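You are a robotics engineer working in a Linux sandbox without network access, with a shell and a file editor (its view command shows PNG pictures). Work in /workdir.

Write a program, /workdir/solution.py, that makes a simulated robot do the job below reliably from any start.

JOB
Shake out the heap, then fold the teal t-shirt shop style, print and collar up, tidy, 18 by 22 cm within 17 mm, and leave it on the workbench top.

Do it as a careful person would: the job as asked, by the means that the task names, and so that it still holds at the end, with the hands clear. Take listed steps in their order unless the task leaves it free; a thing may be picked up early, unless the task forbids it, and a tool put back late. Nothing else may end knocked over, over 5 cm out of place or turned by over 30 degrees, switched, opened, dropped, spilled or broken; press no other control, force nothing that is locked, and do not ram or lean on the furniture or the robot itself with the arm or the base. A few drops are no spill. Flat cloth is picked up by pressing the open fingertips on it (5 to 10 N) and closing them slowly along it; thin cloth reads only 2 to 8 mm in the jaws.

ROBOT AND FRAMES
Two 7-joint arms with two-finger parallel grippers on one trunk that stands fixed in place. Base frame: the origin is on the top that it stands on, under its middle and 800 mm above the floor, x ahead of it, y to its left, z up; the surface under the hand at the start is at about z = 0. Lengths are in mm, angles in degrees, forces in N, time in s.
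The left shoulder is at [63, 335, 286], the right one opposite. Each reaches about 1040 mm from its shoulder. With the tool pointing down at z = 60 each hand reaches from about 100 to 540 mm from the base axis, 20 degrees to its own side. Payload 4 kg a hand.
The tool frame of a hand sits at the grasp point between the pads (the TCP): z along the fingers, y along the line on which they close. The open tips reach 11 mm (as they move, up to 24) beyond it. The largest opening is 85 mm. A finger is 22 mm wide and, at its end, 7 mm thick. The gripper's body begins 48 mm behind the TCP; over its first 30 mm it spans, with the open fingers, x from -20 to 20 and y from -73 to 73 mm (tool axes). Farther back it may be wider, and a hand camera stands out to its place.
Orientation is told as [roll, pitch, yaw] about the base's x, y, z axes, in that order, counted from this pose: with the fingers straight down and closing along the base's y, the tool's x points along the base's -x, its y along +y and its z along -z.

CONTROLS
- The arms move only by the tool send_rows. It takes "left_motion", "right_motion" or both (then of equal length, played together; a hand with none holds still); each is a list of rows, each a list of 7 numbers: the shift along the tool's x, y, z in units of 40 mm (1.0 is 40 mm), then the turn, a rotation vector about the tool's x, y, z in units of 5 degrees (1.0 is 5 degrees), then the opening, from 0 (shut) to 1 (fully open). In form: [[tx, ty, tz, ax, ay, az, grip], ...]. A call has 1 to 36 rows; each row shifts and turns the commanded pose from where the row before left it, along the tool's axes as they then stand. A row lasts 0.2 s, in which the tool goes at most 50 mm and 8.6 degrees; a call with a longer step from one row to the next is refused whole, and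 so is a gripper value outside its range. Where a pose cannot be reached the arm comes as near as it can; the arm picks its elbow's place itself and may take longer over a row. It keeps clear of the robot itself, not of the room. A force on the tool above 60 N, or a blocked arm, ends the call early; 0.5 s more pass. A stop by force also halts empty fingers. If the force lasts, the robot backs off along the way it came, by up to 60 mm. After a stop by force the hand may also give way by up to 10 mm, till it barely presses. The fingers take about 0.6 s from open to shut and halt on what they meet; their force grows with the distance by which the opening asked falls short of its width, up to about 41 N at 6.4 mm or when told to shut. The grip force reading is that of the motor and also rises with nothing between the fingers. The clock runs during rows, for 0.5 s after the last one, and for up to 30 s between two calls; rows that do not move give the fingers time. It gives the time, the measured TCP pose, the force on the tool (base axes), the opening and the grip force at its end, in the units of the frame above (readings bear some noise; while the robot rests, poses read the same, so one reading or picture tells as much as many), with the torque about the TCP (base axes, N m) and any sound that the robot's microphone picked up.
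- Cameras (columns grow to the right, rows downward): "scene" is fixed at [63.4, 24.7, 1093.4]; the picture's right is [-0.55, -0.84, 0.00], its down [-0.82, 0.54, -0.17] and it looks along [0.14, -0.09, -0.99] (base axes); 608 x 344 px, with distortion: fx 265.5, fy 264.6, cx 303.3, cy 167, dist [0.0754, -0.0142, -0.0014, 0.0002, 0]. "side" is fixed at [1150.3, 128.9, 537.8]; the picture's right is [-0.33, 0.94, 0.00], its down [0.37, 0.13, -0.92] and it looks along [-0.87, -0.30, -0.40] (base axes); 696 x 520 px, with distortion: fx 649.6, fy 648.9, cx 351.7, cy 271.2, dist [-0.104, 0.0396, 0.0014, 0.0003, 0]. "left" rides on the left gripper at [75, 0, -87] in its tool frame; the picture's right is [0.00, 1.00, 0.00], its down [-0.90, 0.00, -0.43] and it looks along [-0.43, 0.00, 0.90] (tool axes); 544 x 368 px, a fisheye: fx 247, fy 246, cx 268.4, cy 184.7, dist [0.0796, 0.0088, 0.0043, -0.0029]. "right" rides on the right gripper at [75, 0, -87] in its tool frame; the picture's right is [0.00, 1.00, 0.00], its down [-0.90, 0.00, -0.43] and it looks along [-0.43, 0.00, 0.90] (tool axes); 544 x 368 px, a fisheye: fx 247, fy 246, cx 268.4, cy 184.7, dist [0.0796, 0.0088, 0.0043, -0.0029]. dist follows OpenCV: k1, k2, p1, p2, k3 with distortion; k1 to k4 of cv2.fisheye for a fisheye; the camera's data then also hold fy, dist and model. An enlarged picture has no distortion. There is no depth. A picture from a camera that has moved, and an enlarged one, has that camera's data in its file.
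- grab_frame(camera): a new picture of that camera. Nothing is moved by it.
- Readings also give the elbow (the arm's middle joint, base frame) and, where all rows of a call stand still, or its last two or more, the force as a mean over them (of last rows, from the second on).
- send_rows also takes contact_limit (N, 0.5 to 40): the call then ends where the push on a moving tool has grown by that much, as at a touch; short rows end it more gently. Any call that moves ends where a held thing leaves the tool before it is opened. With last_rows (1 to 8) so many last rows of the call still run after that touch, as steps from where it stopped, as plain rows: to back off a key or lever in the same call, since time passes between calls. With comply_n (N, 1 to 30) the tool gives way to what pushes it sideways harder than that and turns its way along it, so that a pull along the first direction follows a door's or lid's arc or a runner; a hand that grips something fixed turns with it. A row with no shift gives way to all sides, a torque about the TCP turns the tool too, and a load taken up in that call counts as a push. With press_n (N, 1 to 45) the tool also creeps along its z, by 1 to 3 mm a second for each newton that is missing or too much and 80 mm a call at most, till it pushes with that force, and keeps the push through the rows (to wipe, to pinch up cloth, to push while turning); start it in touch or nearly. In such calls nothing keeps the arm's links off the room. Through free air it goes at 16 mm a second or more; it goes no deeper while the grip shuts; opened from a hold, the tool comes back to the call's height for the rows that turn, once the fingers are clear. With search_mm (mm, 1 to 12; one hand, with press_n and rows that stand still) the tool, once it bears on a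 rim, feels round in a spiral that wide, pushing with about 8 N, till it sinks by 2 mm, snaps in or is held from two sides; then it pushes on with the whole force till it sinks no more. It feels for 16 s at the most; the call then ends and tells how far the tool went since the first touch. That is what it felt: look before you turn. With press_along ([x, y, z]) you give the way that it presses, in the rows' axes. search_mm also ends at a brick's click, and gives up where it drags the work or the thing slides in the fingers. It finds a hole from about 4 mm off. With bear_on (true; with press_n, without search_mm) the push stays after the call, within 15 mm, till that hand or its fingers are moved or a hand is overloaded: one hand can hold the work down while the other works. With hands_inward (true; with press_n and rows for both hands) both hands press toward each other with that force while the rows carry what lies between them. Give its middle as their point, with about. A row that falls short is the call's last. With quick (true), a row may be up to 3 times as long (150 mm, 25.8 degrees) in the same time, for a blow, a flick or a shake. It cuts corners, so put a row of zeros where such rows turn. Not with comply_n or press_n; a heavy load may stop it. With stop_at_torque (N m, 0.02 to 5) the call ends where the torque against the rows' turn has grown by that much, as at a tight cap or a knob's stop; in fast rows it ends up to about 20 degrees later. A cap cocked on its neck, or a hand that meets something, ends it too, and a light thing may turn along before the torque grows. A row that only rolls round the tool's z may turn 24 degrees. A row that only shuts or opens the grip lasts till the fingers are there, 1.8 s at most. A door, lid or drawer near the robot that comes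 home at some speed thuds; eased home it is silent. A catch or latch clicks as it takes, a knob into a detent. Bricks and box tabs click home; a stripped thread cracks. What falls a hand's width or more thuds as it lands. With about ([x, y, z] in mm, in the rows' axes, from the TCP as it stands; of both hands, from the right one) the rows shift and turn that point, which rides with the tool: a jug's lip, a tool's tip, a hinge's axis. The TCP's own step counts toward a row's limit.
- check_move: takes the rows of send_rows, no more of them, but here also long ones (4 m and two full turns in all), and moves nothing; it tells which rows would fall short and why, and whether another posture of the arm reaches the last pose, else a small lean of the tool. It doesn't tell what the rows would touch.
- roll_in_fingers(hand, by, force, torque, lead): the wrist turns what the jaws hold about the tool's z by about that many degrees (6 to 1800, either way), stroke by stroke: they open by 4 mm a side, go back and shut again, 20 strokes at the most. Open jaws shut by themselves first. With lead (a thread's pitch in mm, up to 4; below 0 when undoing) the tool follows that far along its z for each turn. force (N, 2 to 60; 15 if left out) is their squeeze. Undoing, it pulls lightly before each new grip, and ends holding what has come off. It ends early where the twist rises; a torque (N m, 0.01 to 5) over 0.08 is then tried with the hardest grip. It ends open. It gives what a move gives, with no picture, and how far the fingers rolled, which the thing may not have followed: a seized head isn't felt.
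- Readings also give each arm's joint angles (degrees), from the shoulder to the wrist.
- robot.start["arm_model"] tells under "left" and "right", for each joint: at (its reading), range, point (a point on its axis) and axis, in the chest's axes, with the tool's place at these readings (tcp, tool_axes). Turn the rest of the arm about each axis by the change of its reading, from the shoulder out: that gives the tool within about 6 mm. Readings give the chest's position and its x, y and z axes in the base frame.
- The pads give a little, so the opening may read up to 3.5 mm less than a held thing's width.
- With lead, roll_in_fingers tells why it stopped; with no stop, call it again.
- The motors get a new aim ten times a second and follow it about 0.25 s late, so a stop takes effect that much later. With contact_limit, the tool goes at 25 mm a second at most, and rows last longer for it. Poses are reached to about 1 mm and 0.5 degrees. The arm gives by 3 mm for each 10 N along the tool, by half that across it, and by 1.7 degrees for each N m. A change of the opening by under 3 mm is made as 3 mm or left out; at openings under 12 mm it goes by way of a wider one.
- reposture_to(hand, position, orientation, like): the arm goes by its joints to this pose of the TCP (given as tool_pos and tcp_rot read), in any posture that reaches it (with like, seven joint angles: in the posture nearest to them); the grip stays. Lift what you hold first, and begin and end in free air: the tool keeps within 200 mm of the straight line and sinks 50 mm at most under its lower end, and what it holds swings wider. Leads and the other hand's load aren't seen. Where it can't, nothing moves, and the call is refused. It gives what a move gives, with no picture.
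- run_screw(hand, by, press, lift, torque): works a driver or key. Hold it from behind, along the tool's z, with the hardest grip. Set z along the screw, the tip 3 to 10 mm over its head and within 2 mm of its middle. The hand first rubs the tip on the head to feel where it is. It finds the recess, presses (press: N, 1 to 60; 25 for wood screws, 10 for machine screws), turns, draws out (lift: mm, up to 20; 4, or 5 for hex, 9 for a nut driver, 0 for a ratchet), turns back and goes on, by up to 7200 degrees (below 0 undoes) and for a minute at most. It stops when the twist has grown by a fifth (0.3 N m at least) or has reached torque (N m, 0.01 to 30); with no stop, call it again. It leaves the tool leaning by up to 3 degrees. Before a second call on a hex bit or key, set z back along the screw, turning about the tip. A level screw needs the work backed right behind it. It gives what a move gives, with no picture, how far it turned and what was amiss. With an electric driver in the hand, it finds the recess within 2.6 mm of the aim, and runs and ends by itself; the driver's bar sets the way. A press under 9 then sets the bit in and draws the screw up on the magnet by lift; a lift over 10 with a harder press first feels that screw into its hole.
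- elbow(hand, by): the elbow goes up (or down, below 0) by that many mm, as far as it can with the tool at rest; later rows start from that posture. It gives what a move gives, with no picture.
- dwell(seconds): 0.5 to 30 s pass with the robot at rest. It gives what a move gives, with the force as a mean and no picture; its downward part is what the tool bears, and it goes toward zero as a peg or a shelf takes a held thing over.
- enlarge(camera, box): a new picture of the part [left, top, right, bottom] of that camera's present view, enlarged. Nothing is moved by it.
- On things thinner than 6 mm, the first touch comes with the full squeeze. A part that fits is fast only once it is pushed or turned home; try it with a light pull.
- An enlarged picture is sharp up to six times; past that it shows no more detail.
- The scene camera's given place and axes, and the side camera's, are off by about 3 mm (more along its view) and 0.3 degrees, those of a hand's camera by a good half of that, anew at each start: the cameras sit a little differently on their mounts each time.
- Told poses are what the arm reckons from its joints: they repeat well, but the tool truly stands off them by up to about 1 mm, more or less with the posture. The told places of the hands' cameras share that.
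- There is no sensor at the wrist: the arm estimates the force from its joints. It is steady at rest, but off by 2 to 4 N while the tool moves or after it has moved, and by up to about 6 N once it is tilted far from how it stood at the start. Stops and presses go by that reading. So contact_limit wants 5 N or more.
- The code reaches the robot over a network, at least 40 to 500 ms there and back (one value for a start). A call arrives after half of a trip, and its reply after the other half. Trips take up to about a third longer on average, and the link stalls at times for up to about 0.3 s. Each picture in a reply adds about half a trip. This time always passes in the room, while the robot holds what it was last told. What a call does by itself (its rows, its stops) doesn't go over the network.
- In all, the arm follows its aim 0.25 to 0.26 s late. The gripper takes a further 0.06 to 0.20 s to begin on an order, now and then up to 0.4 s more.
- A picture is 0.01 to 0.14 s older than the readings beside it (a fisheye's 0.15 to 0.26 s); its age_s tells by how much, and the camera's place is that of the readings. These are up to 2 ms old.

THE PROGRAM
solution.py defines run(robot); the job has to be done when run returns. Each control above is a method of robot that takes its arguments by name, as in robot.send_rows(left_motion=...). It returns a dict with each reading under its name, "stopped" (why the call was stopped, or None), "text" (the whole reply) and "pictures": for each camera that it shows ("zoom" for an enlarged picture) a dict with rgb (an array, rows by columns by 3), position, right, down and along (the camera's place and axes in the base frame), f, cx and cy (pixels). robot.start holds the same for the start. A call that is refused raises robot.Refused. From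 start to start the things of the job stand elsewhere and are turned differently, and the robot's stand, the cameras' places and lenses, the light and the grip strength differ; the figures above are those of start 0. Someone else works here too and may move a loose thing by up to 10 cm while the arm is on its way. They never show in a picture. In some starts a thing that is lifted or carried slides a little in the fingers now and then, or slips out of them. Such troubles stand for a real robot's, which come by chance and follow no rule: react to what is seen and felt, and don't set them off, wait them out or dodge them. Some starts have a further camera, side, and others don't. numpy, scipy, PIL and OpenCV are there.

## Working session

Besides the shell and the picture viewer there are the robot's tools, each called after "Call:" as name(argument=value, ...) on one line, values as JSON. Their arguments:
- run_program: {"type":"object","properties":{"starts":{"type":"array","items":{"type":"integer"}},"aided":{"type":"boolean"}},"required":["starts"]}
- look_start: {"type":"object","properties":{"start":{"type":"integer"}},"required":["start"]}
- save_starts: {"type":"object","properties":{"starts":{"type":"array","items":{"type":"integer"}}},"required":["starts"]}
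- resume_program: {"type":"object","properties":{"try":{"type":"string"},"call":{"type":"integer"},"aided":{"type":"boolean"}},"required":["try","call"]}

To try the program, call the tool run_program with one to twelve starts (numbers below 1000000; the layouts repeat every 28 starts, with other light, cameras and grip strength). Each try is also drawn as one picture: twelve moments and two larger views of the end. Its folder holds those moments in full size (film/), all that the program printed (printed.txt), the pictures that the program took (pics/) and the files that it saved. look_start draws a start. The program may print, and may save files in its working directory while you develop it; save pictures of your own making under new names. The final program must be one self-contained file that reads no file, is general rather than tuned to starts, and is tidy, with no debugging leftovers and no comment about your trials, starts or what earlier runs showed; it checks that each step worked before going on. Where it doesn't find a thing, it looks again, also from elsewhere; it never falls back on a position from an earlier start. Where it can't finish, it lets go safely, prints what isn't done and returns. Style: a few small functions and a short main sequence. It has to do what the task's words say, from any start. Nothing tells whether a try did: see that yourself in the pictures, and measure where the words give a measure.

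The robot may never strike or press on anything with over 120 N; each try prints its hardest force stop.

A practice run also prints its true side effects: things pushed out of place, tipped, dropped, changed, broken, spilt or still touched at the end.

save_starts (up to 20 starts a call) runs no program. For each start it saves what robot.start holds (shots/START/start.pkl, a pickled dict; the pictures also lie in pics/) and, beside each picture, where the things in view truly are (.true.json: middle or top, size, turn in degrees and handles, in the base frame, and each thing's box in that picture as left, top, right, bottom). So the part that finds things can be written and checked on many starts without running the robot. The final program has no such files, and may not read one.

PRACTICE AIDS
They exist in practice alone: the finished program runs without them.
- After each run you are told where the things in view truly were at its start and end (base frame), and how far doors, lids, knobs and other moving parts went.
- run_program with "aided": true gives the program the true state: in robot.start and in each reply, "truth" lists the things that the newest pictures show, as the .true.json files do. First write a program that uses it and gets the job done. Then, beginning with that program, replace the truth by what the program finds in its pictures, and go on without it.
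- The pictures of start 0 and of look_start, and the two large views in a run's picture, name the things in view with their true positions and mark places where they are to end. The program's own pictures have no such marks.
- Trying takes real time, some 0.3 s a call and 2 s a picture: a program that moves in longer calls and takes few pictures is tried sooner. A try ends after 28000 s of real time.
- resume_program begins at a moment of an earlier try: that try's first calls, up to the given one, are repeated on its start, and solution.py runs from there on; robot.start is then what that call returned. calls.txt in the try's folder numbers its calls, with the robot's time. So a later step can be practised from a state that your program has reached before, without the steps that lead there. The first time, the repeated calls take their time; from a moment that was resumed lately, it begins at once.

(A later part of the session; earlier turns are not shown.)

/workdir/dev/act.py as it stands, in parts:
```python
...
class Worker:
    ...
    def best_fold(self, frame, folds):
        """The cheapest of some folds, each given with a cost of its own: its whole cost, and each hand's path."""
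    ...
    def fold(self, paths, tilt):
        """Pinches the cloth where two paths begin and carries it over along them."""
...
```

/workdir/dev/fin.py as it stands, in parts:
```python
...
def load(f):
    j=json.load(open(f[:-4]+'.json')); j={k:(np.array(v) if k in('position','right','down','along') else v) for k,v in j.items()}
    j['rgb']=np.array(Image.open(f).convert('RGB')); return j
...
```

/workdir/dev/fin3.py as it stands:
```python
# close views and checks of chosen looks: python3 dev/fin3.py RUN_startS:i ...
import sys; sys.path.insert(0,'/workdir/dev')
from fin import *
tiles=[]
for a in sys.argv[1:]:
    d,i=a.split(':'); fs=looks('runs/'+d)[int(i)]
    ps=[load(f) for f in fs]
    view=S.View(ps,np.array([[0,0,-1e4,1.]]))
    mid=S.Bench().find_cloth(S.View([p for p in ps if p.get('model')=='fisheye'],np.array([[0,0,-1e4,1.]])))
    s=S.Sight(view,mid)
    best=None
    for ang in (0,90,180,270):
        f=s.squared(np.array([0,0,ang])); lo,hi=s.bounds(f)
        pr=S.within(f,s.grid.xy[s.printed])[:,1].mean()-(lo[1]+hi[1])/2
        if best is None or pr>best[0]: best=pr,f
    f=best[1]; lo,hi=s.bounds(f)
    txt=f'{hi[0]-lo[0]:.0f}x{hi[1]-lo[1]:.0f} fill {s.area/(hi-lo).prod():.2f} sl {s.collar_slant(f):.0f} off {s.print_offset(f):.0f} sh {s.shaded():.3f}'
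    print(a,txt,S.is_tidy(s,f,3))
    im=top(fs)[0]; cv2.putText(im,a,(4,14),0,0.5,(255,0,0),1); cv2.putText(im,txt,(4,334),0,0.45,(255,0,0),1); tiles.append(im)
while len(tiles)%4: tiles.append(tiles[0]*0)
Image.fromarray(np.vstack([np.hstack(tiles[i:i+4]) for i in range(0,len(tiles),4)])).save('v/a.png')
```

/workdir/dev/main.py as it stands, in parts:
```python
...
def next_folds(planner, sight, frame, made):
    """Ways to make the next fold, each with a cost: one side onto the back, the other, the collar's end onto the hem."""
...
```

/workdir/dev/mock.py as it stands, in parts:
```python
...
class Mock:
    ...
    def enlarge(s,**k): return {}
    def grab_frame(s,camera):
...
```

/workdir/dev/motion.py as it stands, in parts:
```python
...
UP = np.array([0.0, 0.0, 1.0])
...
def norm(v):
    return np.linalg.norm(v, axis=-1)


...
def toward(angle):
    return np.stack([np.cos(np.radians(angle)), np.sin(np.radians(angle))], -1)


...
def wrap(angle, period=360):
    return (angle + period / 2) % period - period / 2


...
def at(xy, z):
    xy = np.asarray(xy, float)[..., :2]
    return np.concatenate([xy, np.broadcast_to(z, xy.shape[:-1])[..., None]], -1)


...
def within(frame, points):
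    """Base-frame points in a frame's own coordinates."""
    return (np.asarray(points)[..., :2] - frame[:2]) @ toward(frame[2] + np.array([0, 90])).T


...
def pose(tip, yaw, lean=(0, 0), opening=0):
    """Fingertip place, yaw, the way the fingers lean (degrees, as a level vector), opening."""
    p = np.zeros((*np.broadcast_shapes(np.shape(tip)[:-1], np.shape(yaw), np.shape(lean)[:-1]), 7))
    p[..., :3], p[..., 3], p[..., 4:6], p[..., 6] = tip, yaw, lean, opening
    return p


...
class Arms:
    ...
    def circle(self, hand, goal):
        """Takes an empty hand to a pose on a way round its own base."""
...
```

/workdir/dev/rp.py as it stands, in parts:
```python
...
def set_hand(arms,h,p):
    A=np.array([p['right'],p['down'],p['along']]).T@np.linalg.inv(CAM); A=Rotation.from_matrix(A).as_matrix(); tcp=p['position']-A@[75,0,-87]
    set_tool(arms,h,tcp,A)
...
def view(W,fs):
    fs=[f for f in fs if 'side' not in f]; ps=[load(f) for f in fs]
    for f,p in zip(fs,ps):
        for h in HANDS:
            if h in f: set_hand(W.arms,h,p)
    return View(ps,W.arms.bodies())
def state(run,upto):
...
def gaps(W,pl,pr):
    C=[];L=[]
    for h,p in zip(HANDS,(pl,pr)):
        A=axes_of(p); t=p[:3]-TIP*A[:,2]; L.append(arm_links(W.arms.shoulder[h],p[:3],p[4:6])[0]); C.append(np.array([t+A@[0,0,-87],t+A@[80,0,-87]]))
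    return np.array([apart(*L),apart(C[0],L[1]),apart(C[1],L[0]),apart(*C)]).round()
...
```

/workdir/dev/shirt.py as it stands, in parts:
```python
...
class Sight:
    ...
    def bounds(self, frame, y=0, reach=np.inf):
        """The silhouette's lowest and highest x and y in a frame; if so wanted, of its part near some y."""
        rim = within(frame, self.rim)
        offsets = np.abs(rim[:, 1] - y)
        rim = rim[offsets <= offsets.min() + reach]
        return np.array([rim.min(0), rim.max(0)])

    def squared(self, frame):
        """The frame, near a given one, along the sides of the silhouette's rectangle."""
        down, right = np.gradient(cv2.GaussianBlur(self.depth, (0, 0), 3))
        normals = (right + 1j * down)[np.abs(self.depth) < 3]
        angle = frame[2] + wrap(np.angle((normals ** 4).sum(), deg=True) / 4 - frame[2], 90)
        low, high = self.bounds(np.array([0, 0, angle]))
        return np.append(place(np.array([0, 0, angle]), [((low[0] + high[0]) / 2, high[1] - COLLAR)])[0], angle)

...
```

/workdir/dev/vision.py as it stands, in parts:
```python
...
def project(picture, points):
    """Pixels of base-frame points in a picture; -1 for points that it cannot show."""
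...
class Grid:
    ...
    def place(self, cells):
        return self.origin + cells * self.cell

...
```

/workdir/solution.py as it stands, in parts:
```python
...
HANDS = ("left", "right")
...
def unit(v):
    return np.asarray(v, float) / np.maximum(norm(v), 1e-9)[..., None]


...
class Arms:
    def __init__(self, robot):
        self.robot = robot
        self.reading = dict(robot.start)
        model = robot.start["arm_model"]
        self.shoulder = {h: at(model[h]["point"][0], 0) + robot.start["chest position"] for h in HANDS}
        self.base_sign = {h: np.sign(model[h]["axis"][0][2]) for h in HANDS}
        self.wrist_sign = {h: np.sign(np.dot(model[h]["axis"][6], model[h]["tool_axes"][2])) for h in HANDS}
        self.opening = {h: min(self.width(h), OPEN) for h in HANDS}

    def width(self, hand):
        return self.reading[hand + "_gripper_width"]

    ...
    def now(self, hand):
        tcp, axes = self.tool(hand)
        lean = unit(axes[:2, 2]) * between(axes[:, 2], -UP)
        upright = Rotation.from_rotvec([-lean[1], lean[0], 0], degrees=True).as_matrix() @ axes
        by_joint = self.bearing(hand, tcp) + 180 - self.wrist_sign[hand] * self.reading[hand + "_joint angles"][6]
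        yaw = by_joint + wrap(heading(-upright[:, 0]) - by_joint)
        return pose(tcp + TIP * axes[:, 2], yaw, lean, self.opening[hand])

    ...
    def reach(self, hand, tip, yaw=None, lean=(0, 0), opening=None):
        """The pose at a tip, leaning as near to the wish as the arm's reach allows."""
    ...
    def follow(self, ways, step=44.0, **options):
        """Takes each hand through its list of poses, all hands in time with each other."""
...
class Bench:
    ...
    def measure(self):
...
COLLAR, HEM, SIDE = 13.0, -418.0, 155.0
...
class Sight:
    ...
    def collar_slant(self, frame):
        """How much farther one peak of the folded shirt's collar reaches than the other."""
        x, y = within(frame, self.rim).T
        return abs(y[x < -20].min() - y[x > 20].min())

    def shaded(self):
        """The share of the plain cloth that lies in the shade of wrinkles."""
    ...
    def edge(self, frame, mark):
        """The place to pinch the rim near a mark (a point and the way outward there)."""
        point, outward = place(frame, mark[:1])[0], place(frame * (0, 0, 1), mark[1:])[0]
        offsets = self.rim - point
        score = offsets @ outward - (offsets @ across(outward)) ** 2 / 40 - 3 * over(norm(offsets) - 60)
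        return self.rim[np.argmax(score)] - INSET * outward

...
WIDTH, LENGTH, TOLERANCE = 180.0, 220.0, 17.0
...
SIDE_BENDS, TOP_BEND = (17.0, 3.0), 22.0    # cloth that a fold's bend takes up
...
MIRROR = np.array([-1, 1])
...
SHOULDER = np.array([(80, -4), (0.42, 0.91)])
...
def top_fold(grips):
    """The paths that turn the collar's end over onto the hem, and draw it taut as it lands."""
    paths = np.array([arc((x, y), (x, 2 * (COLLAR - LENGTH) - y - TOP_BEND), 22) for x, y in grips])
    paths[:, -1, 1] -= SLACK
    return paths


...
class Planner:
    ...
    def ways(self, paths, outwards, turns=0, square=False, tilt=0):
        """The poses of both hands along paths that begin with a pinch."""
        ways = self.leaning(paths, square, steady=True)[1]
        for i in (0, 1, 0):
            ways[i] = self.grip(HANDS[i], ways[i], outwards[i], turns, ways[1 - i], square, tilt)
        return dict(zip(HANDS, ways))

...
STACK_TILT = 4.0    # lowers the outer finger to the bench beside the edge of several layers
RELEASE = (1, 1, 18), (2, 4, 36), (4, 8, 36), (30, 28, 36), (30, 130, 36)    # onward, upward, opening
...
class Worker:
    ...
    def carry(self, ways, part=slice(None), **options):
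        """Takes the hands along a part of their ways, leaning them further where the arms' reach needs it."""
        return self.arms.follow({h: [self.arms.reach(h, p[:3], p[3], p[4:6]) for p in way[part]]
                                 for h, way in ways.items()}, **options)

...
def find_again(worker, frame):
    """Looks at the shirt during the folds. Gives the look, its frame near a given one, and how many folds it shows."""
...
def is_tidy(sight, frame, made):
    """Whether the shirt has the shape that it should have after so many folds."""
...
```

```bash
cd /workdir && cat > dev/rp2.py <<'EOF'
# plans of top folds in final-build runs: RUN_startS:i:angle ...
from rp import *
np.set_printoptions(precision=0,suppress=True,linewidth=170)
tiles=[]
for a in sys.argv[2:]:
    run,i,ang=a.split(':'); W,s=state(run,int(i))
    f=s.squared(np.array([0,0,float(ang)]))
    cost,paths=W.best_fold(f,next_folds(W.planner,s,f,2)); got={}
    def p2(ways,o): got.update(ways); raise Trouble
    W.pinch=p2
    with contextlib.suppress(Trouble): W.fold(paths,4)
    R=toward(f[2]+np.array([0,90])).T
    print(a,round(cost),np.ptp(s.bounds(f),axis=0),'hover',gaps(W,*[w[0]+pose(UP*150,0) for w in got.values()]))
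    for h,w in got.items(): print('  ',h[0],within(f,w[0]),'yaw',wrap(w[0,3]-f[2]).round(),'lean',*[p[4:6]@R for p in w[[0,1,3,5,7,8]]])
    P=np.stack(np.meshgrid(np.arange(-130,130,0.8),np.arange(50,-210,-0.8)),-1)
    p=min([p for p,_ in s.view.pictures if p.get('model')=='fisheye'],key=lambda p:norm(p['position'][:2]-f[:2]))
    im=cv2.remap(p['rgb'],project(p,at(place(f,P.reshape(-1,2)),8)).reshape(*P.shape).astype('f4'),None,cv2.INTER_CUBIC)
    im=np.clip(im*1.5,0,255).astype('u1')
    for h,w in got.items():
        x,y=within(f,w[0]); cv2.circle(im,(int((x+130)/.8),int((50-y)/.8)),4,(255,0,0),-1)
    cv2.putText(im,a[9:],(4,14),0,0.5,(255,0,0),1); tiles.append(im)
Image.fromarray(np.hstack(tiles)).save(sys.argv[1])
EOF
rm -f v/a.png; python3 dev/rp2.py v/b.png 019_start174:8:-165 019_start174:15:-165 019_start176:16:-165 019_start177:10:-165 > /tmp/o1 & python3 dev/rp2.py v/c.png 019_start174:24:-165 019_start176:33:-165 019_start177:22:-165 019_start178:22:-135 > /tmp/o2; wait; cat /tmp/o1 /tmp/o2; python3 -c "
from PIL import Image; import numpy as np
Image.fromarray(np.vstack([np.array(Image.open(f'v/{c}.png')) for c in 'bc'])).save('v/a.png')"
```

```text
019_start174:8:-165 88 [180. 435.] hover [170. 174.  94.  99.]
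   l [-66. -28.] yaw 0.0 lean [32. -4.] [31. -6.] [31. -5.] [ 39. -13.] [31.  7.] [30. 10.]
   r [ 70. -36.] yaw 10.0 lean [10. -2.] [14.  6.] [0. 0.] [0. 0.] [0. 0.] [0. 0.]
019_start174:15:-165 191 [179. 437.] hover [152. 153.  87.  93.]
   l [-65. -29.] yaw 0.0 lean [32. -4.] [31. -8.] [ 35. -22.] [ 37. -17.] [32.  3.] [31.  6.]
   r [ 64. -31.] yaw 20.0 lean [16.  2.] [14.  6.] [0. 0.] [0. 0.] [0. 0.] [0. 0.]
019_start176:16:-165 100 [178. 435.] hover [163. 167.  87.  93.]
   l [-66. -36.] yaw 0.0 lean [32. -4.] [31. -8.] [ 35. -21.] [ 37. -17.] [32.  3.] [31.  6.]
   r [ 71. -31.] yaw 10.0 lean [14. -2.] [14.  6.] [0. 0.] [0. 0.] [0. 0.] [ -6. -14.]
019_start177:10:-165 102 [181. 424.] hover [170. 174.  93.  99.]
   l [-67. -35.] yaw 0.0 lean [32. -4.] [31. -6.] [ 36. -19.] [ 39. -14.] [31.  6.] [30.  9.]
   r [ 69. -31.] yaw -10.0 lean [10. -6.] [14.  5.] [0. 0.] [0. 0.] [0. 0.] [ -6. -14.]
019_start174:24:-165 116 [184. 434.] hover [157. 158.  88.  94.]
   l [-74. -21.] yaw 0.0 lean [31. -4.] [31. -9.] [31. -7.] [32. -4.] [32.  3.] [31.  6.]
   r [ 61. -41.] yaw 10.0 lean [17. -1.] [13.  7.] [0. 0.] [0. 0.] [0. 0.] [0. 0.]
019_start176:33:-165 116 [179. 429.] hover [172. 177.  95. 100.]
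   l [-68. -34.] yaw 0.0 lean [32. -4.] [31. -6.] [ 36. -19.] [ 39. -14.] [31.  6.] [30.  9.]
   r [ 63. -30.] yaw -10.0 lean [ 7. -5.] [14.  5.] [0. 0.] [0. 0.] [0. 0.] [ -7. -13.]
019_start177:22:-165 77 [177. 428.] hover [172. 176.  92.  97.]
   l [-67. -29.] yaw 0.0 lean [32. -4.] [31. -6.] [31. -4.] [ 39. -13.] [31.  8.] [30. 11.]
   r [ 71. -35.] yaw 0.0 lean [10. -4.] [14.  6.] [0. 0.] [0. 0.] [0. 0.] [0. 0.]
019_start178:22:-135 50 [174. 434.] hover [207. 212. 138. 141.]
   l [-66. -27.] yaw 10.0 lean [31.  1.] [28. -0.] [28. -0.] [28. -0.] [28. -1.] [28. -1.]
   r [ 64. -33.] yaw 0.0 lean [-14.  -4.] [-20.  -3.] [-19.  -7.] [-15. -14.] [-14.  -6.] [-13.  -7.]
```

View /workdir/v/a.png

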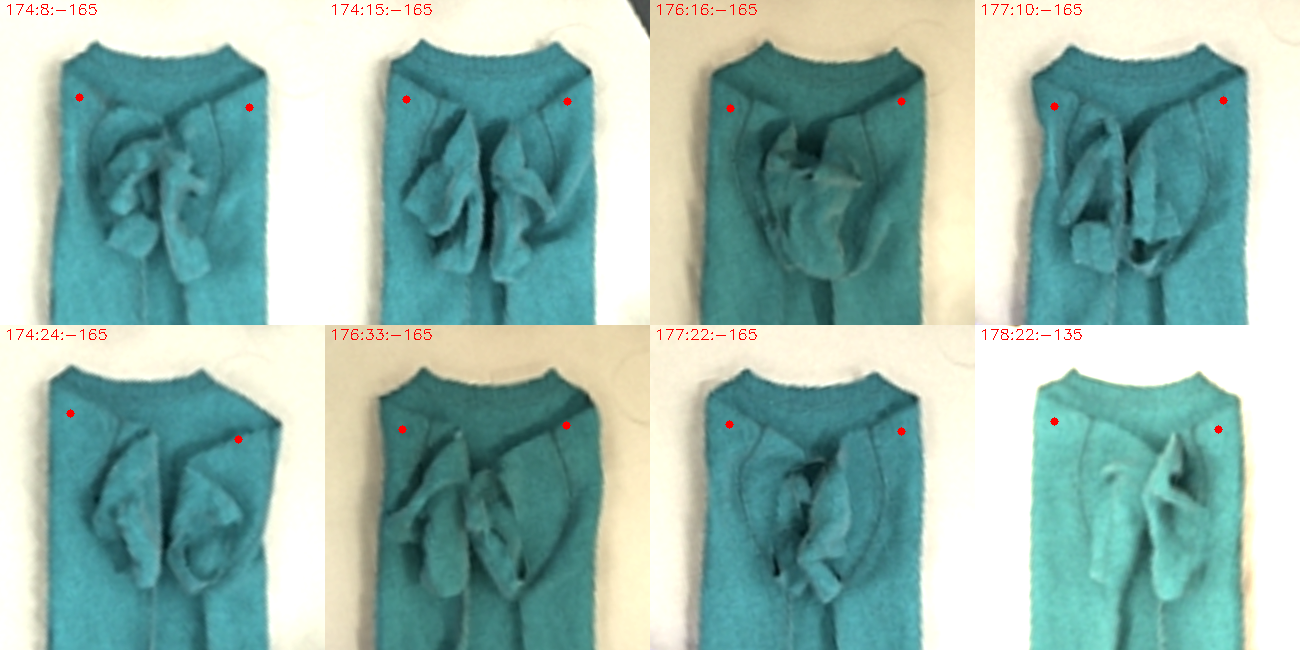

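```bash
cd /workdir && cp solution.py dev/final19.py && awk '$4=="grab_frame" && p!="grab_frame"{n++; print n, $1, $2} {p=$4}' runs/019_start174/calls.txt | head -11; cat > dev/mkexp.py <<'EOF'
# builds a resume experiment: python3 dev/mkexp.py RUN_startS:i:angle  -> dev/state.py
from rp import *
import base64,zlib
run,i,ang=sys.argv[1].split(':'); W,s=state(run,int(i))
f=s.squared(np.array([0,0,float(ang)]))
st={k:W.robot.start[k] for k in ('arm_model','chest position')}
side=load('runs/'+run+'/pics/000_side.png'); side.pop('rgb')
blob=dict(start=json.loads(json.dumps(st,default=lambda a:np.asarray(a).tolist())),frame=f.tolist(),cloth=W.cloth.tolist(),
  grips=within(f,[s.edge(f,m) for m in (SHOULDER,SHOULDER*MIRROR)]).tolist(),side={k:np.asarray(v).tolist() for k,v in side.items()},
  bare=np.rint(W.bench.bare*20).astype('i1').tobytes().hex(),plain=(W.bench.plain>0).astype('i1').tobytes().hex())
open('dev/state.py','w').write('import json,zlib,base64\nSTATE=json.loads(zlib.decompress(base64.b64decode(%r)))\n'%base64.b64encode(zlib.compress(json.dumps(blob).encode())))
print(f,blob['grips'])
EOF
python3 dev/mkexp.py 019_start174:8:-165; wc -c dev/state.py; cat runs/019_start174/pics/000_side.json; grep -n "note(" dev/act.py dev/main.py dev/plan.py
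```

```text
1 4 17.3
2 10 31.5
3 26 95.4
4 44 148.7
5 64 209.9
6 78 250.8
7 92 284.1
8 108 326.6
9 123 378.4
10 143 445.0
11 158 508.4
[ 312.98008137 -203.5810783  -164.55169106] [[69.62501229609931, -31.99696969805503], [-66.02768862548555, -23.747778439258305]]
22865 dev/state.py
{"position": [-675.9, 491.8, 391.6], "right": [-0.0941, -0.9956, 0.0], "down": [-0.2538, 0.024, -0.967], "along": [0.9627, -0.091, -0.2549], "f": 476.7, "cx": 351.7, "cy": 271.2, "fy": 476.2, "dist": [-0.104, 0.0396, 0.0014, 0.0003, 0], "model": "radial", "age_s": 0.031}dev/act.py:217:            note(f"chosen {min(plans, key=lambda plan: plan[0])[3].round()} costs {[round(plan[0]) for plan in plans[::4]]}")
dev/act.py:242:                    note(f"spread {step} reach {reaching:.0f} cost {costs[i]:.0f} after {after:.0f} best {folding[0]:.0f}")
dev/act.py:254:            note(f"option {step} reach {reaching:.0f} lay {carrying:.0f} folding {after:.0f} goal {frame.round()}")
dev/act.py:266:        note(f"fold cost {cost:.0f} own {self.planner.paths(*paths, square=True):.0f} via {[within(frame, p[[0, 1, -1]]).round().astype(int).tolist() for p in paths]}")
dev/main.py:11:    note(f"body {sight.matches(frame, BODY):.2f} low {low.round()} high {high.round()}")
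dev/main.py:49:        note(f"area {sight.area} share {sight.matches(frame, RIM):.2f} print {sight.printed.sum() * 4} folding - {steps[-1:]}", sight, frame)
dev/main.py:60:    note(f"area {sight.area} share {sight.matches(frame, RIM):.2f} print {sight.printed.sum() * 4} folding - ready", sight, frame)
dev/main.py:70:    note(f"rect {np.ptp(sight.bounds(frame), axis=0).round()} made {made} bounds {sight.bounds(frame).round().tolist()} fill {sight.area / np.ptp(sight.bounds(frame), axis=0).prod():.2f} print {sight.printed.sum() * 4} frame {frame.round()} tidy {is_tidy(sight, frame, made)}", sight, frame)
dev/main.py:124:            note(f"shaded {sight.shaded():.3f}")
dev/plan.py:235:        note(f"sleeve hand {left:.0f} {right:.0f} best place {sites[0][0].round()} {sites[1][0]:.0f}")
dev/plan.py:267:        note(f"grip {hand} cost {cost.min():.0f} swivel {swivel[np.argmin(cost) % len(swivel)]} lean {lean[np.argmin(cost) % len(lean)]}")
```

View /workdir/runs/019_start174/pics/000_side.png

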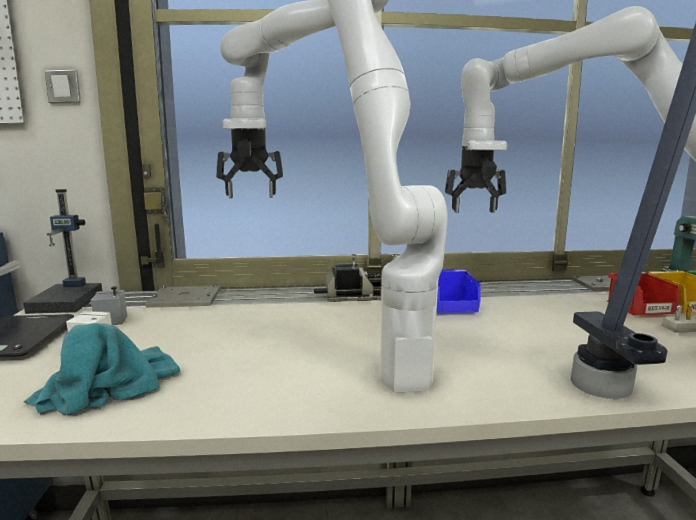

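```bash
cd /workdir && cat > dev/r1.py <<'EOF'

def run(robot):
    class R:
        Refused = robot.Refused
        start = {**STATE['start'], **robot.start}
        def __getattr__(s, n): return getattr(robot, n)
    W = Worker(R()); A = W.arms; n = W.bench.grid.count
    W.bench.bare = np.frombuffer(bytes.fromhex(STATE['bare']), 'i1').reshape(n, n) / 20
    W.bench.plain = np.frombuffer(bytes.fromhex(STATE['plain']), 'i1').reshape(n, n) * 2.0 - 1
    W.bench.measure(); W.cloth = np.array(STATE['cloth']); frame = np.array(STATE['frame'])
    side = {k: np.array(v) if isinstance(v, list) else v for k, v in STATE['side'].items()}
    def snap(label, pics=True):
        r = A.reading
        print(label, 't', r['time_s'], *[f"{h[0]} {within(frame, A.now(h)).round()} z{A.now(h)[2]:.0f} w{A.width(h):.1f} g{r[h + '_grip_force']:.0f} F{np.round(r[h + '_force'])}" for h in HANDS])
        if pics:
            P = (A.now('left')[:3] + A.now('right')[:3]) / 2; u, v = project(side, P)
            robot.enlarge(camera='side', box=[float(x) for x in (max(0, u - 80), v - 55, min(696, u + 80), v + 65)])
            for h in HANDS: robot.grab_frame(camera=h)
    experiment(W, frame, np.array(STATE['grips']), snap)
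    sight, frame, made = find_again(W, frame)
    lo, hi = sight.bounds(frame)
    print('result', (hi - lo).round(), f'fill {sight.area / (hi - lo).prod():.2f} slant {sight.collar_slant(frame):.0f} shaded {sight.shaded():.3f}', is_tidy(sight, frame, made))
EOF
cat > dev/v1.py <<'EOF'

def experiment(W, frame, grips, snap):
    paths = W.best_fold(frame, [(0, top_fold(grips - (0, 4)))])[1]
    def set_down(ways, first, step):
        snap('pinched')
        W.carry(ways, slice(1, 4), step=step); snap('lifted')
        W.carry(ways, slice(4, 8), step=step); snap('over')
        W.carry(ways, slice(8, None), step=step); snap('landed')
        onward = unit(sum(way[-1, :2] - way[-3, :2] for way in ways.values()))
        out = {}
        for hand in HANDS:
            p = W.arms.now(hand); rise = 0.4 * np.abs(p[4:6] @ toward(p[3] + 90))
            out[hand] = [W.arms.reach(hand, p[:3] + at(onward[:2] * ahead, up + rise), p[3], p[4:6], opening) for ahead, up, opening in RELEASE]
        for part, name in ((slice(0, 3), 'opened'), (slice(3, 4), 'off'), (slice(4, 5), 'up')):
            W.arms.follow({h: w[part] for h, w in out.items()}, step=30); snap(name)
    W.set_down = set_down
    W.fold(paths, STACK_TILT)
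EOF
cat dev/final19.py dev/state.py dev/r1.py dev/v1.py > solution.py
```

```text
(no output)
```

Call:
resume_program(try="019_start174", call=107)

```text
start 174: the program ran to its end; ended at 383 s after 39 calls; force stops 0; side effects: none; picture: runs/020_start174/film.png
truly, at the start (base frame, mm): workbench top top [275.0, 240.0, 0.0], turned -90.0 degrees; teal t-shirt middle [77.0, 850.0, 32.0], its own corners (two of the hem, then the upper outer ends) [[-2.0, 856.0, 1.0], [71.0, 854.0, 1.0], [112.0, 745.0, 1.0], [34.0, 934.0, 1.0]], the middle of its top edge [157.0, 815.0, 5.0], 21% lying open; parts bin middle [432.0, 139.0, 38.0], turned -92.0 degrees; vise handle middle [564.0, 164.0, 47.0], turned to 0.0 degrees (shut 0.0, open 360.0); vise release button middle [515.0, 277.0, 48.0], slid to -0.0 (shut 0.0, open 6.0); long bolt middle [555.0, 374.0, 89.0], turned -90.0 degrees; vise jaw middle [564.0, 346.0, 33.0], slid to 61.6 (shut 0.0, open 97.0); test block middle [563.0, 391.0, 43.0], turned -90.0 degrees; sash bolt middle [673.0, 894.0, 236.0], slid to -0.0 (shut 0.0, open 22.0); short bolt middle [390.0, 942.0, 70.0], turned -82.0 degrees; sash lever middle [669.0, 920.0, 117.0], turned to -0.0 degrees (shut 0.0, open 80.0); test block middle [395.0, 960.0, 34.0], turned -82.0 degrees; test block middle [245.0, 940.0, 34.0], turned -102.0 degrees
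truly, at the end (base frame, mm): workbench top top [275.0, 240.0, 0.0], turned -90.0 degrees; teal t-shirt middle [225.0, 119.0, 15.0], its own corners (two of the hem, then the upper outer ends) [[165.0, 187.0, 8.0], [217.0, 186.0, 16.0], [278.0, 154.0, 19.0], [137.0, 82.0, 15.0]], the middle of its top edge [193.0, 231.0, 2.0], 27% lying open; long bolt middle [555.0, 374.0, 89.0], turned -90.0 degrees; vise release button middle [515.0, 277.0, 48.0], slid to -0.0 (shut 0.0, open 6.0); parts bin middle [432.0, 139.0, 38.0], turned -92.0 degrees; test block middle [563.0, 391.0, 43.0], turned -90.0 degrees; vise jaw middle [564.0, 346.0, 33.0], slid to 61.6 (shut 0.0, open 97.0); vise handle middle [564.0, 164.0, 47.0], turned to 0.0 degrees (shut 0.0, open 360.0)
truly, parts that move: vise handle turns from 0 (shut) to 360 (open) degrees: 0 at the start, 0 to 0 on the way, 0 at the end; vise release button slides from 0 (shut) to 6 (open) mm: -0 at the start, -0 to -0 on the way, -0 at the end; vise jaw slides from 0 (shut) to 97 (open) mm: 61.6 at the start, 61.6 to 61.6 on the way, 61.6 at the end; sash bolt slides from 0 (shut) to 22 (open) mm: -0 at the start, -0 to -0 on the way, -0 at the end; sash lever turns from 0 (shut) to 80 (open) degrees: -0 at the start, -0 to -0 on the way, -0 at the end; bench scale tare button slides from 0 (shut) to 2 (open) mm: -0 at the start, -0 to -0 on the way, -0 at the end; silver housing bushing slides from 0 (shut) to 12 (open) mm: 0 at the start, 0 to 0 on the way, 0 at the end; red housing bushing slides from 0 (shut) to 12 (open) mm: 0 at the start, 0 to 0 on the way, 0 at the end
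pinched t 350.8 l [-67. -26.] z8 w6.0 g6 F[-1. -3.  6.] r [ 68. -35.] z5 w6.0 g5 F[-0. -2.  6.]
lifted t 353.6 l [ -64. -106.] z130 w5.5 g4 F[-2. -2. -0.] r [  70. -111.] z126 w3.6 g32 F[-2.  1. -2.]
over t 357.1 l [ -66. -391.] z89 w5.5 g4 F[-1. -1.  1.] r [  69. -383.] z85 w3.6 g32 F[-1.  0. -1.]
landed t 358.9 l [ -66. -423.] z22 w5.5 g4 F[-1. -1.  0.] r [  70. -415.] z23 w3.6 g32 F[-1.  0. -1.]
opened t 360.7 l [ -66. -427.] z34 w35.5 g0 F[ 0.  0. -0.] r [  70. -419.] z32 w36.5 g0 F[ 1.  0. -3.]
off t 362.2 l [ -66. -453.] z55 w35.5 g0 F[-1. -0.  1.] r [  71. -445.] z50 w36.5 g0 F[-0.  1. -1.]
up t 364.1 l [ -68. -452.] z156 w35.5 g0 F[-1. -1. -0.] r [  70. -445.] z154 w36.5 g0 F[-1.  1. -4.]
result [190. 220.] fill 0.88 slant 1 shaded 0.106 True
```

```bash
cd /workdir && cat > dev/ph.py <<'EOF'
# phases of a resume experiment: python3 dev/ph.py RUN
import sys; sys.path.insert(0,'/workdir/dev')
import glob,numpy as np,cv2
from PIL import Image
d=glob.glob(f'runs/{sys.argv[1]}_start*')[0]
fs=sorted(glob.glob(d+'/pics/*.png'),key=lambda f:int(f.split('/')[-1].split('_')[0]))
fs=[f for f in fs if int(f.split('/')[-1].split('_')[0])>int(sys.argv[2] if len(sys.argv)>2 else 0)]
rows=[]
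for i,f in enumerate(fs):
    if 'zoom' in f:
        t=[cv2.resize(np.array(Image.open(f).convert('RGB')),(288,216))]+[cv2.resize(np.array(Image.open(g).convert('RGB'))[130:368,130:414],(258,216)) for g in fs[i+1:i+3]]
        rows.append(np.hstack(t))
t=[cv2.resize(np.array(Image.open(g).convert('RGB'))[60:300,130:414],(258,216)) for g in fs[-2:]]
rows.append(np.hstack([np.zeros((216,288,3),'u1'),*t]))
if len(rows)%2: rows.append(rows[0]*0)
n=len(rows)//2
im=np.hstack([np.vstack(rows[:n]),np.vstack(rows[n:])])
Image.fromarray(np.clip(255*(im/255.)**0.75,0,255).astype('u1')).save('v/a.png')
EOF
ls runs/020_start174/pics | grep png | tr '\n' ' '; rm -f v/a.png; python3 dev/ph.py 020
```

```text
143_zoom.png 144_left.png 145_right.png 147_zoom.png 148_left.png 149_right.png 151_zoom.png 152_left.png 153_right.png 155_zoom.png 156_left.png 157_right.png 159_zoom.png 160_left.png 161_right.png 163_zoom.png 164_left.png 165_right.png 167_zoom.png 168_left.png 169_right.png 174_scene.png 175_left.png 176_right.png 
```

View /workdir/v/a.png

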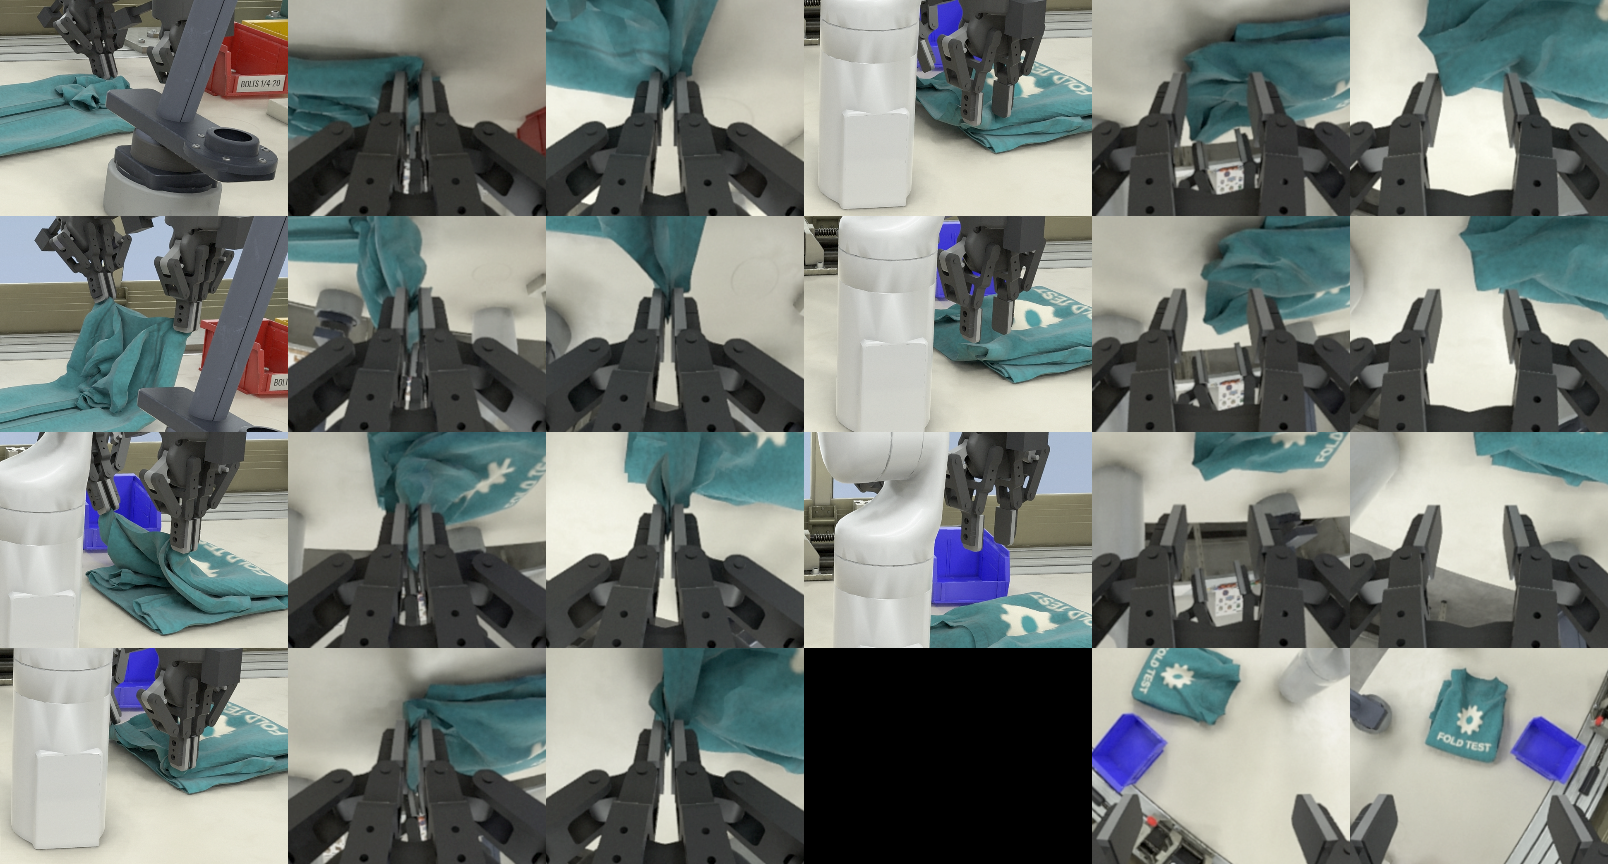

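```bash
cd /workdir && rm -f v/a.png; python3 -c "
from PIL import Image; import numpy as np,cv2
d='runs/020_start174/pics/'
ims=[cv2.resize(np.array(Image.open(d+f'{n}_zoom.png').convert('RGB')),(640,480)) for n in (147,151,155,163)]
im=np.vstack([np.hstack(ims[:2]),np.hstack(ims[2:])])
Image.fromarray(np.clip(255*(im/255.)**0.75,0,255).astype('u1')).save('v/a.png')"
```

```text
(no output)
```

View /workdir/v/a.png

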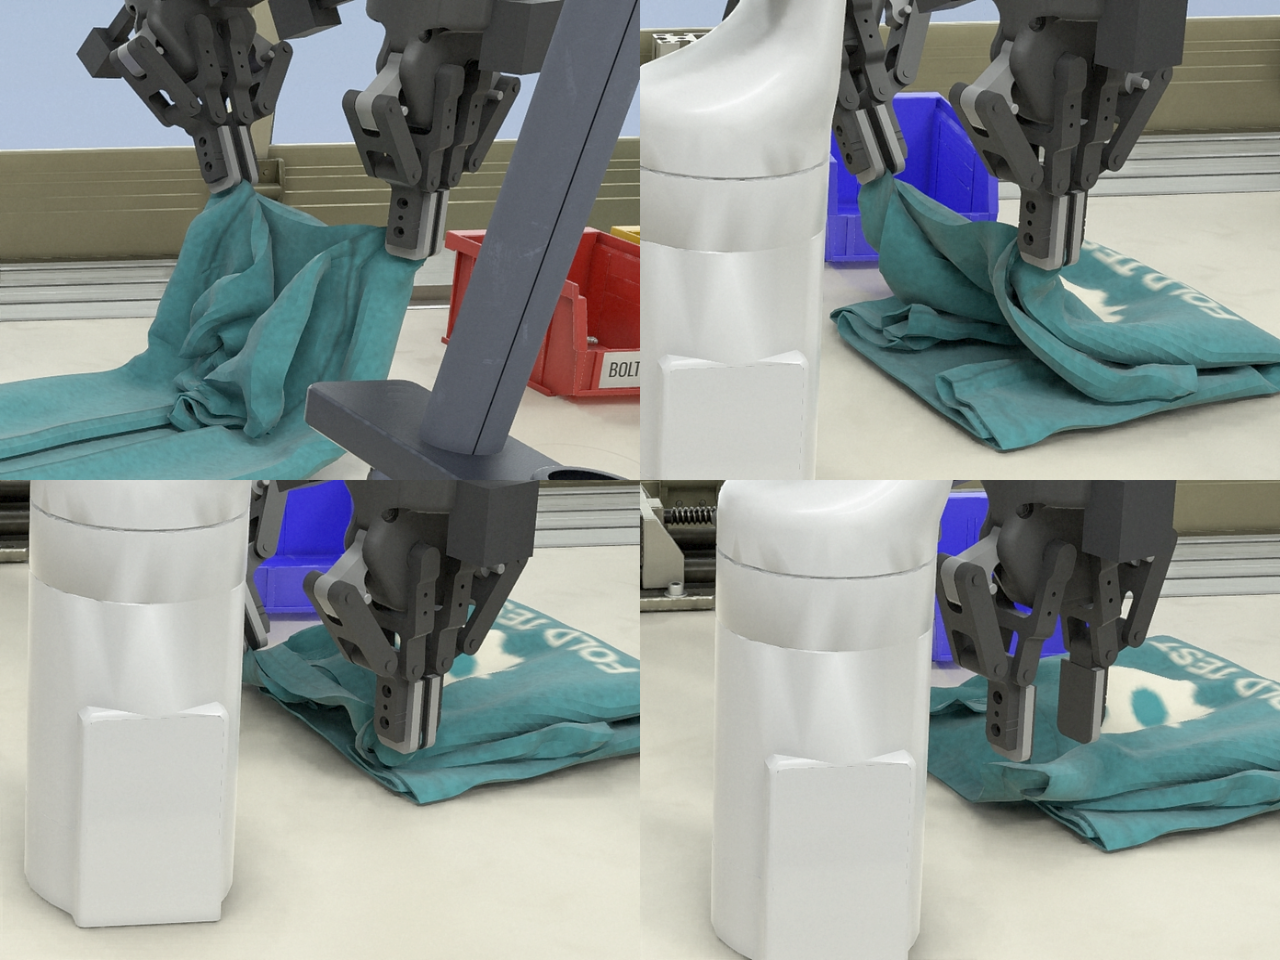

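```bash
cd /workdir && cat > dev/v2.py <<'EOF'

def experiment(W, frame, grips, snap):
    def arc2(start, end, landing):
        angles = np.linspace(0.5, np.pi, 7); start, end = np.array(start), np.array(end)
        share = (1 - np.cos(angles)) / 2
        heights = V.get('high', 0.42) * norm(end - start) * np.sin(angles) + landing * share
        return np.vstack([at(start, 0), at(start, 14), at(start + share[:, None] * (end - start), heights)])
    grips = grips - (0, V.get('deep', 4))
    fold = np.array([arc2((x, y), (x, 2 * (COLLAR - LENGTH) - y - TOP_BEND), V.get('land', 22)) for x, y in grips])
    fold[:, -1, 1] -= V.get('draw', 15)
    fold[:, 2:, 0] += np.sign(fold[:, :1, 0]) * V.get('apart', 0)
    paths = W.best_fold(frame, [(0, fold)])[1]
    down, rel = W.set_down, W.release
    def set_down(*a): snap('pinched', False); down(*a)
    def release(*a): snap('landed', False); rel(*a)
    W.set_down, W.release = set_down, release
    print(V)
    W.fold(paths, V.get('tilt', STACK_TILT))
EOF
cat > dev/ev.sh <<'EOF'
#!/bin/sh
cd /workdir; (cat dev/final19.py dev/state.py dev/r1.py dev/v2.py; echo "V = dict($1)") > solution.py
EOF
sh dev/ev.sh ""
```

```text
(no output)
```

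Call:
resume_program(try="019_start174", call=107)

```text
start 174: the program ran to its end; ended at 378 s after 15 calls; force stops 0; side effects: none; picture: runs/021_start174/film.png
truly, at the start (base frame, mm): workbench top top [275.0, 240.0, 0.0], turned -90.0 degrees; teal t-shirt middle [77.0, 850.0, 32.0], its own corners (two of the hem, then the upper outer ends) [[-2.0, 856.0, 1.0], [71.0, 854.0, 1.0], [112.0, 745.0, 1.0], [34.0, 934.0, 1.0]], the middle of its top edge [157.0, 815.0, 5.0], 21% lying open; parts bin middle [432.0, 139.0, 38.0], turned -92.0 degrees; vise handle middle [564.0, 164.0, 47.0], turned to 0.0 degrees (shut 0.0, open 360.0); vise release button middle [515.0, 277.0, 48.0], slid to -0.0 (shut 0.0, open 6.0); long bolt middle [555.0, 374.0, 89.0], turned -90.0 degrees; vise jaw middle [564.0, 346.0, 33.0], slid to 61.6 (shut 0.0, open 97.0); test block middle [563.0, 391.0, 43.0], turned -90.0 degrees; sash bolt middle [673.0, 894.0, 236.0], slid to -0.0 (shut 0.0, open 22.0); short bolt middle [390.0, 942.0, 70.0], turned -82.0 degrees; sash lever middle [669.0, 920.0, 117.0], turned to -0.0 degrees (shut 0.0, open 80.0); test block middle [395.0, 960.0, 34.0], turned -82.0 degrees; test block middle [245.0, 940.0, 34.0], turned -102.0 degrees
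truly, at the end (base frame, mm): workbench top top [275.0, 240.0, 0.0], turned -90.0 degrees; teal t-shirt middle [226.0, 121.0, 16.0], its own corners (two of the hem, then the upper outer ends) [[165.0, 186.0, 9.0], [226.0, 192.0, 14.0], [271.0, 155.0, 22.0], [163.0, 118.0, 8.0]], the middle of its top edge [194.0, 232.0, 2.0], 26% lying open; long bolt middle [555.0, 374.0, 89.0], turned -90.0 degrees; vise release button middle [515.0, 277.0, 48.0], slid to -0.0 (shut 0.0, open 6.0); parts bin middle [432.0, 139.0, 38.0], turned -92.0 degrees; test block middle [563.0, 391.0, 43.0], turned -90.0 degrees; vise jaw middle [564.0, 346.0, 33.0], slid to 61.6 (shut 0.0, open 97.0); vise handle middle [564.0, 164.0, 47.0], turned to 0.0 degrees (shut 0.0, open 360.0)
truly, parts that move: vise handle turns from 0 (shut) to 360 (open) degrees: 0 at the start, 0 to 0 on the way, 0 at the end; vise release button slides from 0 (shut) to 6 (open) mm: -0 at the start, -0 to -0 on the way, -0 at the end; vise jaw slides from 0 (shut) to 97 (open) mm: 61.6 at the start, 61.6 to 61.6 on the way, 61.6 at the end; sash bolt slides from 0 (shut) to 22 (open) mm: -0 at the start, -0 to -0 on the way, -0 at the end; sash lever turns from 0 (shut) to 80 (open) degrees: -0 at the start, -0 to -0 on the way, -0 at the end; silver housing bushing slides from 0 (shut) to 12 (open) mm: 0 at the start, 0 to 0 on the way, 0 at the end
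{}
pinched t 350.8 l [-65. -26.] z8 w5.3 g6 F[-1. -2.  6.] r [ 69. -36.] z5 w4.1 g32 F[ 0. -1.  5.]
landed t 356.7 l [ -66. -423.] z22 w3.1 g32 F[-2.  1.  1.] r [  69. -416.] z23 w3.6 g32 F[-0.  0. -1.]
result [180. 220.] fill 0.92 slant 2 shaded 0.025 True
```

```bash
cd /workdir; sh dev/ev.sh "apart=6"
```

```text
(no output)
```

Call:
resume_program(try="019_start174", call=107)

```text
start 174: the program ran to its end; ended at 378 s after 15 calls; force stops 0; side effects: none; picture: runs/022_start174/film.png
truly, at the start (base frame, mm): workbench top top [275.0, 240.0, 0.0], turned -90.0 degrees; teal t-shirt middle [77.0, 850.0, 32.0], its own corners (two of the hem, then the upper outer ends) [[-2.0, 856.0, 1.0], [71.0, 854.0, 1.0], [112.0, 745.0, 1.0], [34.0, 934.0, 1.0]], the middle of its top edge [157.0, 815.0, 5.0], 21% lying open; parts bin middle [432.0, 139.0, 38.0], turned -92.0 degrees; vise handle middle [564.0, 164.0, 47.0], turned to 0.0 degrees (shut 0.0, open 360.0); vise release button middle [515.0, 277.0, 48.0], slid to -0.0 (shut 0.0, open 6.0); long bolt middle [555.0, 374.0, 89.0], turned -90.0 degrees; vise jaw middle [564.0, 346.0, 33.0], slid to 61.6 (shut 0.0, open 97.0); test block middle [563.0, 391.0, 43.0], turned -90.0 degrees; sash bolt middle [673.0, 894.0, 236.0], slid to -0.0 (shut 0.0, open 22.0); short bolt middle [390.0, 942.0, 70.0], turned -82.0 degrees; sash lever middle [669.0, 920.0, 117.0], turned to -0.0 degrees (shut 0.0, open 80.0); test block middle [395.0, 960.0, 34.0], turned -82.0 degrees; test block middle [245.0, 940.0, 34.0], turned -102.0 degrees
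truly, at the end (base frame, mm): workbench top top [275.0, 240.0, 0.0], turned -90.0 degrees; teal t-shirt middle [227.0, 119.0, 15.0], its own corners (two of the hem, then the upper outer ends) [[163.0, 190.0, 9.0], [222.0, 196.0, 18.0], [313.0, 140.0, 16.0], [152.0, 84.0, 10.0]], the middle of its top edge [186.0, 224.0, 2.0], 27% lying open; long bolt middle [555.0, 374.0, 89.0], turned -90.0 degrees; vise release button middle [515.0, 277.0, 48.0], slid to -0.0 (shut 0.0, open 6.0); parts bin middle [432.0, 139.0, 38.0], turned -92.0 degrees; test block middle [563.0, 391.0, 43.0], turned -90.0 degrees; vise jaw middle [564.0, 346.0, 33.0], slid to 61.6 (shut 0.0, open 97.0); vise handle middle [564.0, 164.0, 47.0], turned to 0.0 degrees (shut 0.0, open 360.0)
truly, parts that move: vise handle turns from 0 (shut) to 360 (open) degrees: 0 at the start, 0 to 0 on the way, 0 at the end; vise release button slides from 0 (shut) to 6 (open) mm: -0 at the start, -0 to -0 on the way, -0 at the end; vise jaw slides from 0 (shut) to 97 (open) mm: 61.6 at the start, 61.6 to 61.6 on the way, 61.6 at the end; sash bolt slides from 0 (shut) to 22 (open) mm: -0 at the start, -0 to -0 on the way, -0 at the end; sash lever turns from 0 (shut) to 80 (open) degrees: -0 at the start, -0 to -0 on the way, -0 at the end; silver housing bushing slides from 0 (shut) to 12 (open) mm: 0 at the start, 0 to 0 on the way, 0 at the end
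{'apart': 6}
pinched t 350.9 l [-66. -26.] z8 w6.5 g6 F[-1. -3.  8.] r [ 68. -35.] z5 w5.3 g7 F[ 0. -2.  6.]
landed t 357.2 l [ -71. -424.] z23 w2.4 g32 F[-0. -1.  1.] r [  76. -415.] z21 w4.8 g5 F[-1.  1. -0.]
result [188. 218.] fill 0.91 slant 1 shaded 0.042 True
```

```bash
cd /workdir; sh dev/ev.sh "apart=6,high=0.5"
```

```text
(no output)
```

Call:
resume_program(try="019_start174", call=107)

```text
start 174: the program ran to its end; ended at 377 s after 15 calls; force stops 0; side effects: none; picture: runs/023_start174/film.png
truly, at the start (base frame, mm): workbench top top [275.0, 240.0, 0.0], turned -90.0 degrees; teal t-shirt middle [77.0, 850.0, 32.0], its own corners (two of the hem, then the upper outer ends) [[-2.0, 856.0, 1.0], [71.0, 854.0, 1.0], [112.0, 745.0, 1.0], [34.0, 934.0, 1.0]], the middle of its top edge [157.0, 815.0, 5.0], 21% lying open; parts bin middle [432.0, 139.0, 38.0], turned -92.0 degrees; vise handle middle [564.0, 164.0, 47.0], turned to 0.0 degrees (shut 0.0, open 360.0); vise release button middle [515.0, 277.0, 48.0], slid to -0.0 (shut 0.0, open 6.0); long bolt middle [555.0, 374.0, 89.0], turned -90.0 degrees; vise jaw middle [564.0, 346.0, 33.0], slid to 61.6 (shut 0.0, open 97.0); test block middle [563.0, 391.0, 43.0], turned -90.0 degrees; sash bolt middle [673.0, 894.0, 236.0], slid to -0.0 (shut 0.0, open 22.0); short bolt middle [390.0, 942.0, 70.0], turned -82.0 degrees; sash lever middle [669.0, 920.0, 117.0], turned to -0.0 degrees (shut 0.0, open 80.0); test block middle [395.0, 960.0, 34.0], turned -82.0 degrees; test block middle [245.0, 940.0, 34.0], turned -102.0 degrees
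truly, at the end (base frame, mm): workbench top top [275.0, 240.0, 0.0], turned -90.0 degrees; teal t-shirt middle [222.0, 124.0, 16.0], its own corners (two of the hem, then the upper outer ends) [[167.0, 185.0, 9.0], [213.0, 178.0, 17.0], [258.0, 171.0, 17.0], [149.0, 140.0, 9.0]], the middle of its top edge [187.0, 234.0, 2.0], 26% lying open; long bolt middle [555.0, 374.0, 89.0], turned -90.0 degrees; vise release button middle [515.0, 277.0, 48.0], slid to -0.0 (shut 0.0, open 6.0); parts bin middle [432.0, 139.0, 38.0], turned -92.0 degrees; test block middle [563.0, 391.0, 43.0], turned -90.0 degrees; vise jaw middle [564.0, 346.0, 33.0], slid to 61.6 (shut 0.0, open 97.0); vise handle middle [564.0, 164.0, 47.0], turned to 0.0 degrees (shut 0.0, open 360.0)
truly, parts that move: vise handle turns from 0 (shut) to 360 (open) degrees: 0 at the start, 0 to 0 on the way, 0 at the end; vise release button slides from 0 (shut) to 6 (open) mm: -0 at the start, -0 to -0 on the way, -0 at the end; vise jaw slides from 0 (shut) to 97 (open) mm: 61.6 at the start, 61.6 to 61.6 on the way, 61.6 at the end; sash bolt slides from 0 (shut) to 22 (open) mm: -0 at the start, -0 to -0 on the way, -0 at the end; sash lever turns from 0 (shut) to 80 (open) degrees: -0 at the start, -0 to -0 on the way, -0 at the end; silver housing bushing slides from 0 (shut) to 12 (open) mm: 0 at the start, 0 to 0 on the way, 0 at the end
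{'apart': 6, 'high': 0.5}
pinched t 350.6 l [-66. -25.] z8 w5.5 g6 F[-2. -2.  7.] r [ 68. -36.] z5 w6.5 g5 F[ 1. -1.  4.]
landed t 356.5 l [ -73. -423.] z22 w4.8 g3 F[-3.  1.  1.] r [  75. -416.] z23 w3.6 g32 F[1. 2. 0.]
result [183. 222.] fill 0.90 slant 3 shaded 0.018 True
```

```bash
cd /workdir; rm -f v/a.png; python3 dev/fin3.py 020_start174:-1 021_start174:-1 022_start174:-1 023_start174:-1
```

```text
020_start174:-1 190x221 fill 0.88 sl 1 off 5 sh 0.105 True
021_start174:-1 180x220 fill 0.92 sl 2 off 1 sh 0.027 True
022_start174:-1 188x218 fill 0.91 sl 2 off 0 sh 0.042 True
023_start174:-1 183x222 fill 0.90 sl 3 off 0 sh 0.018 True
```

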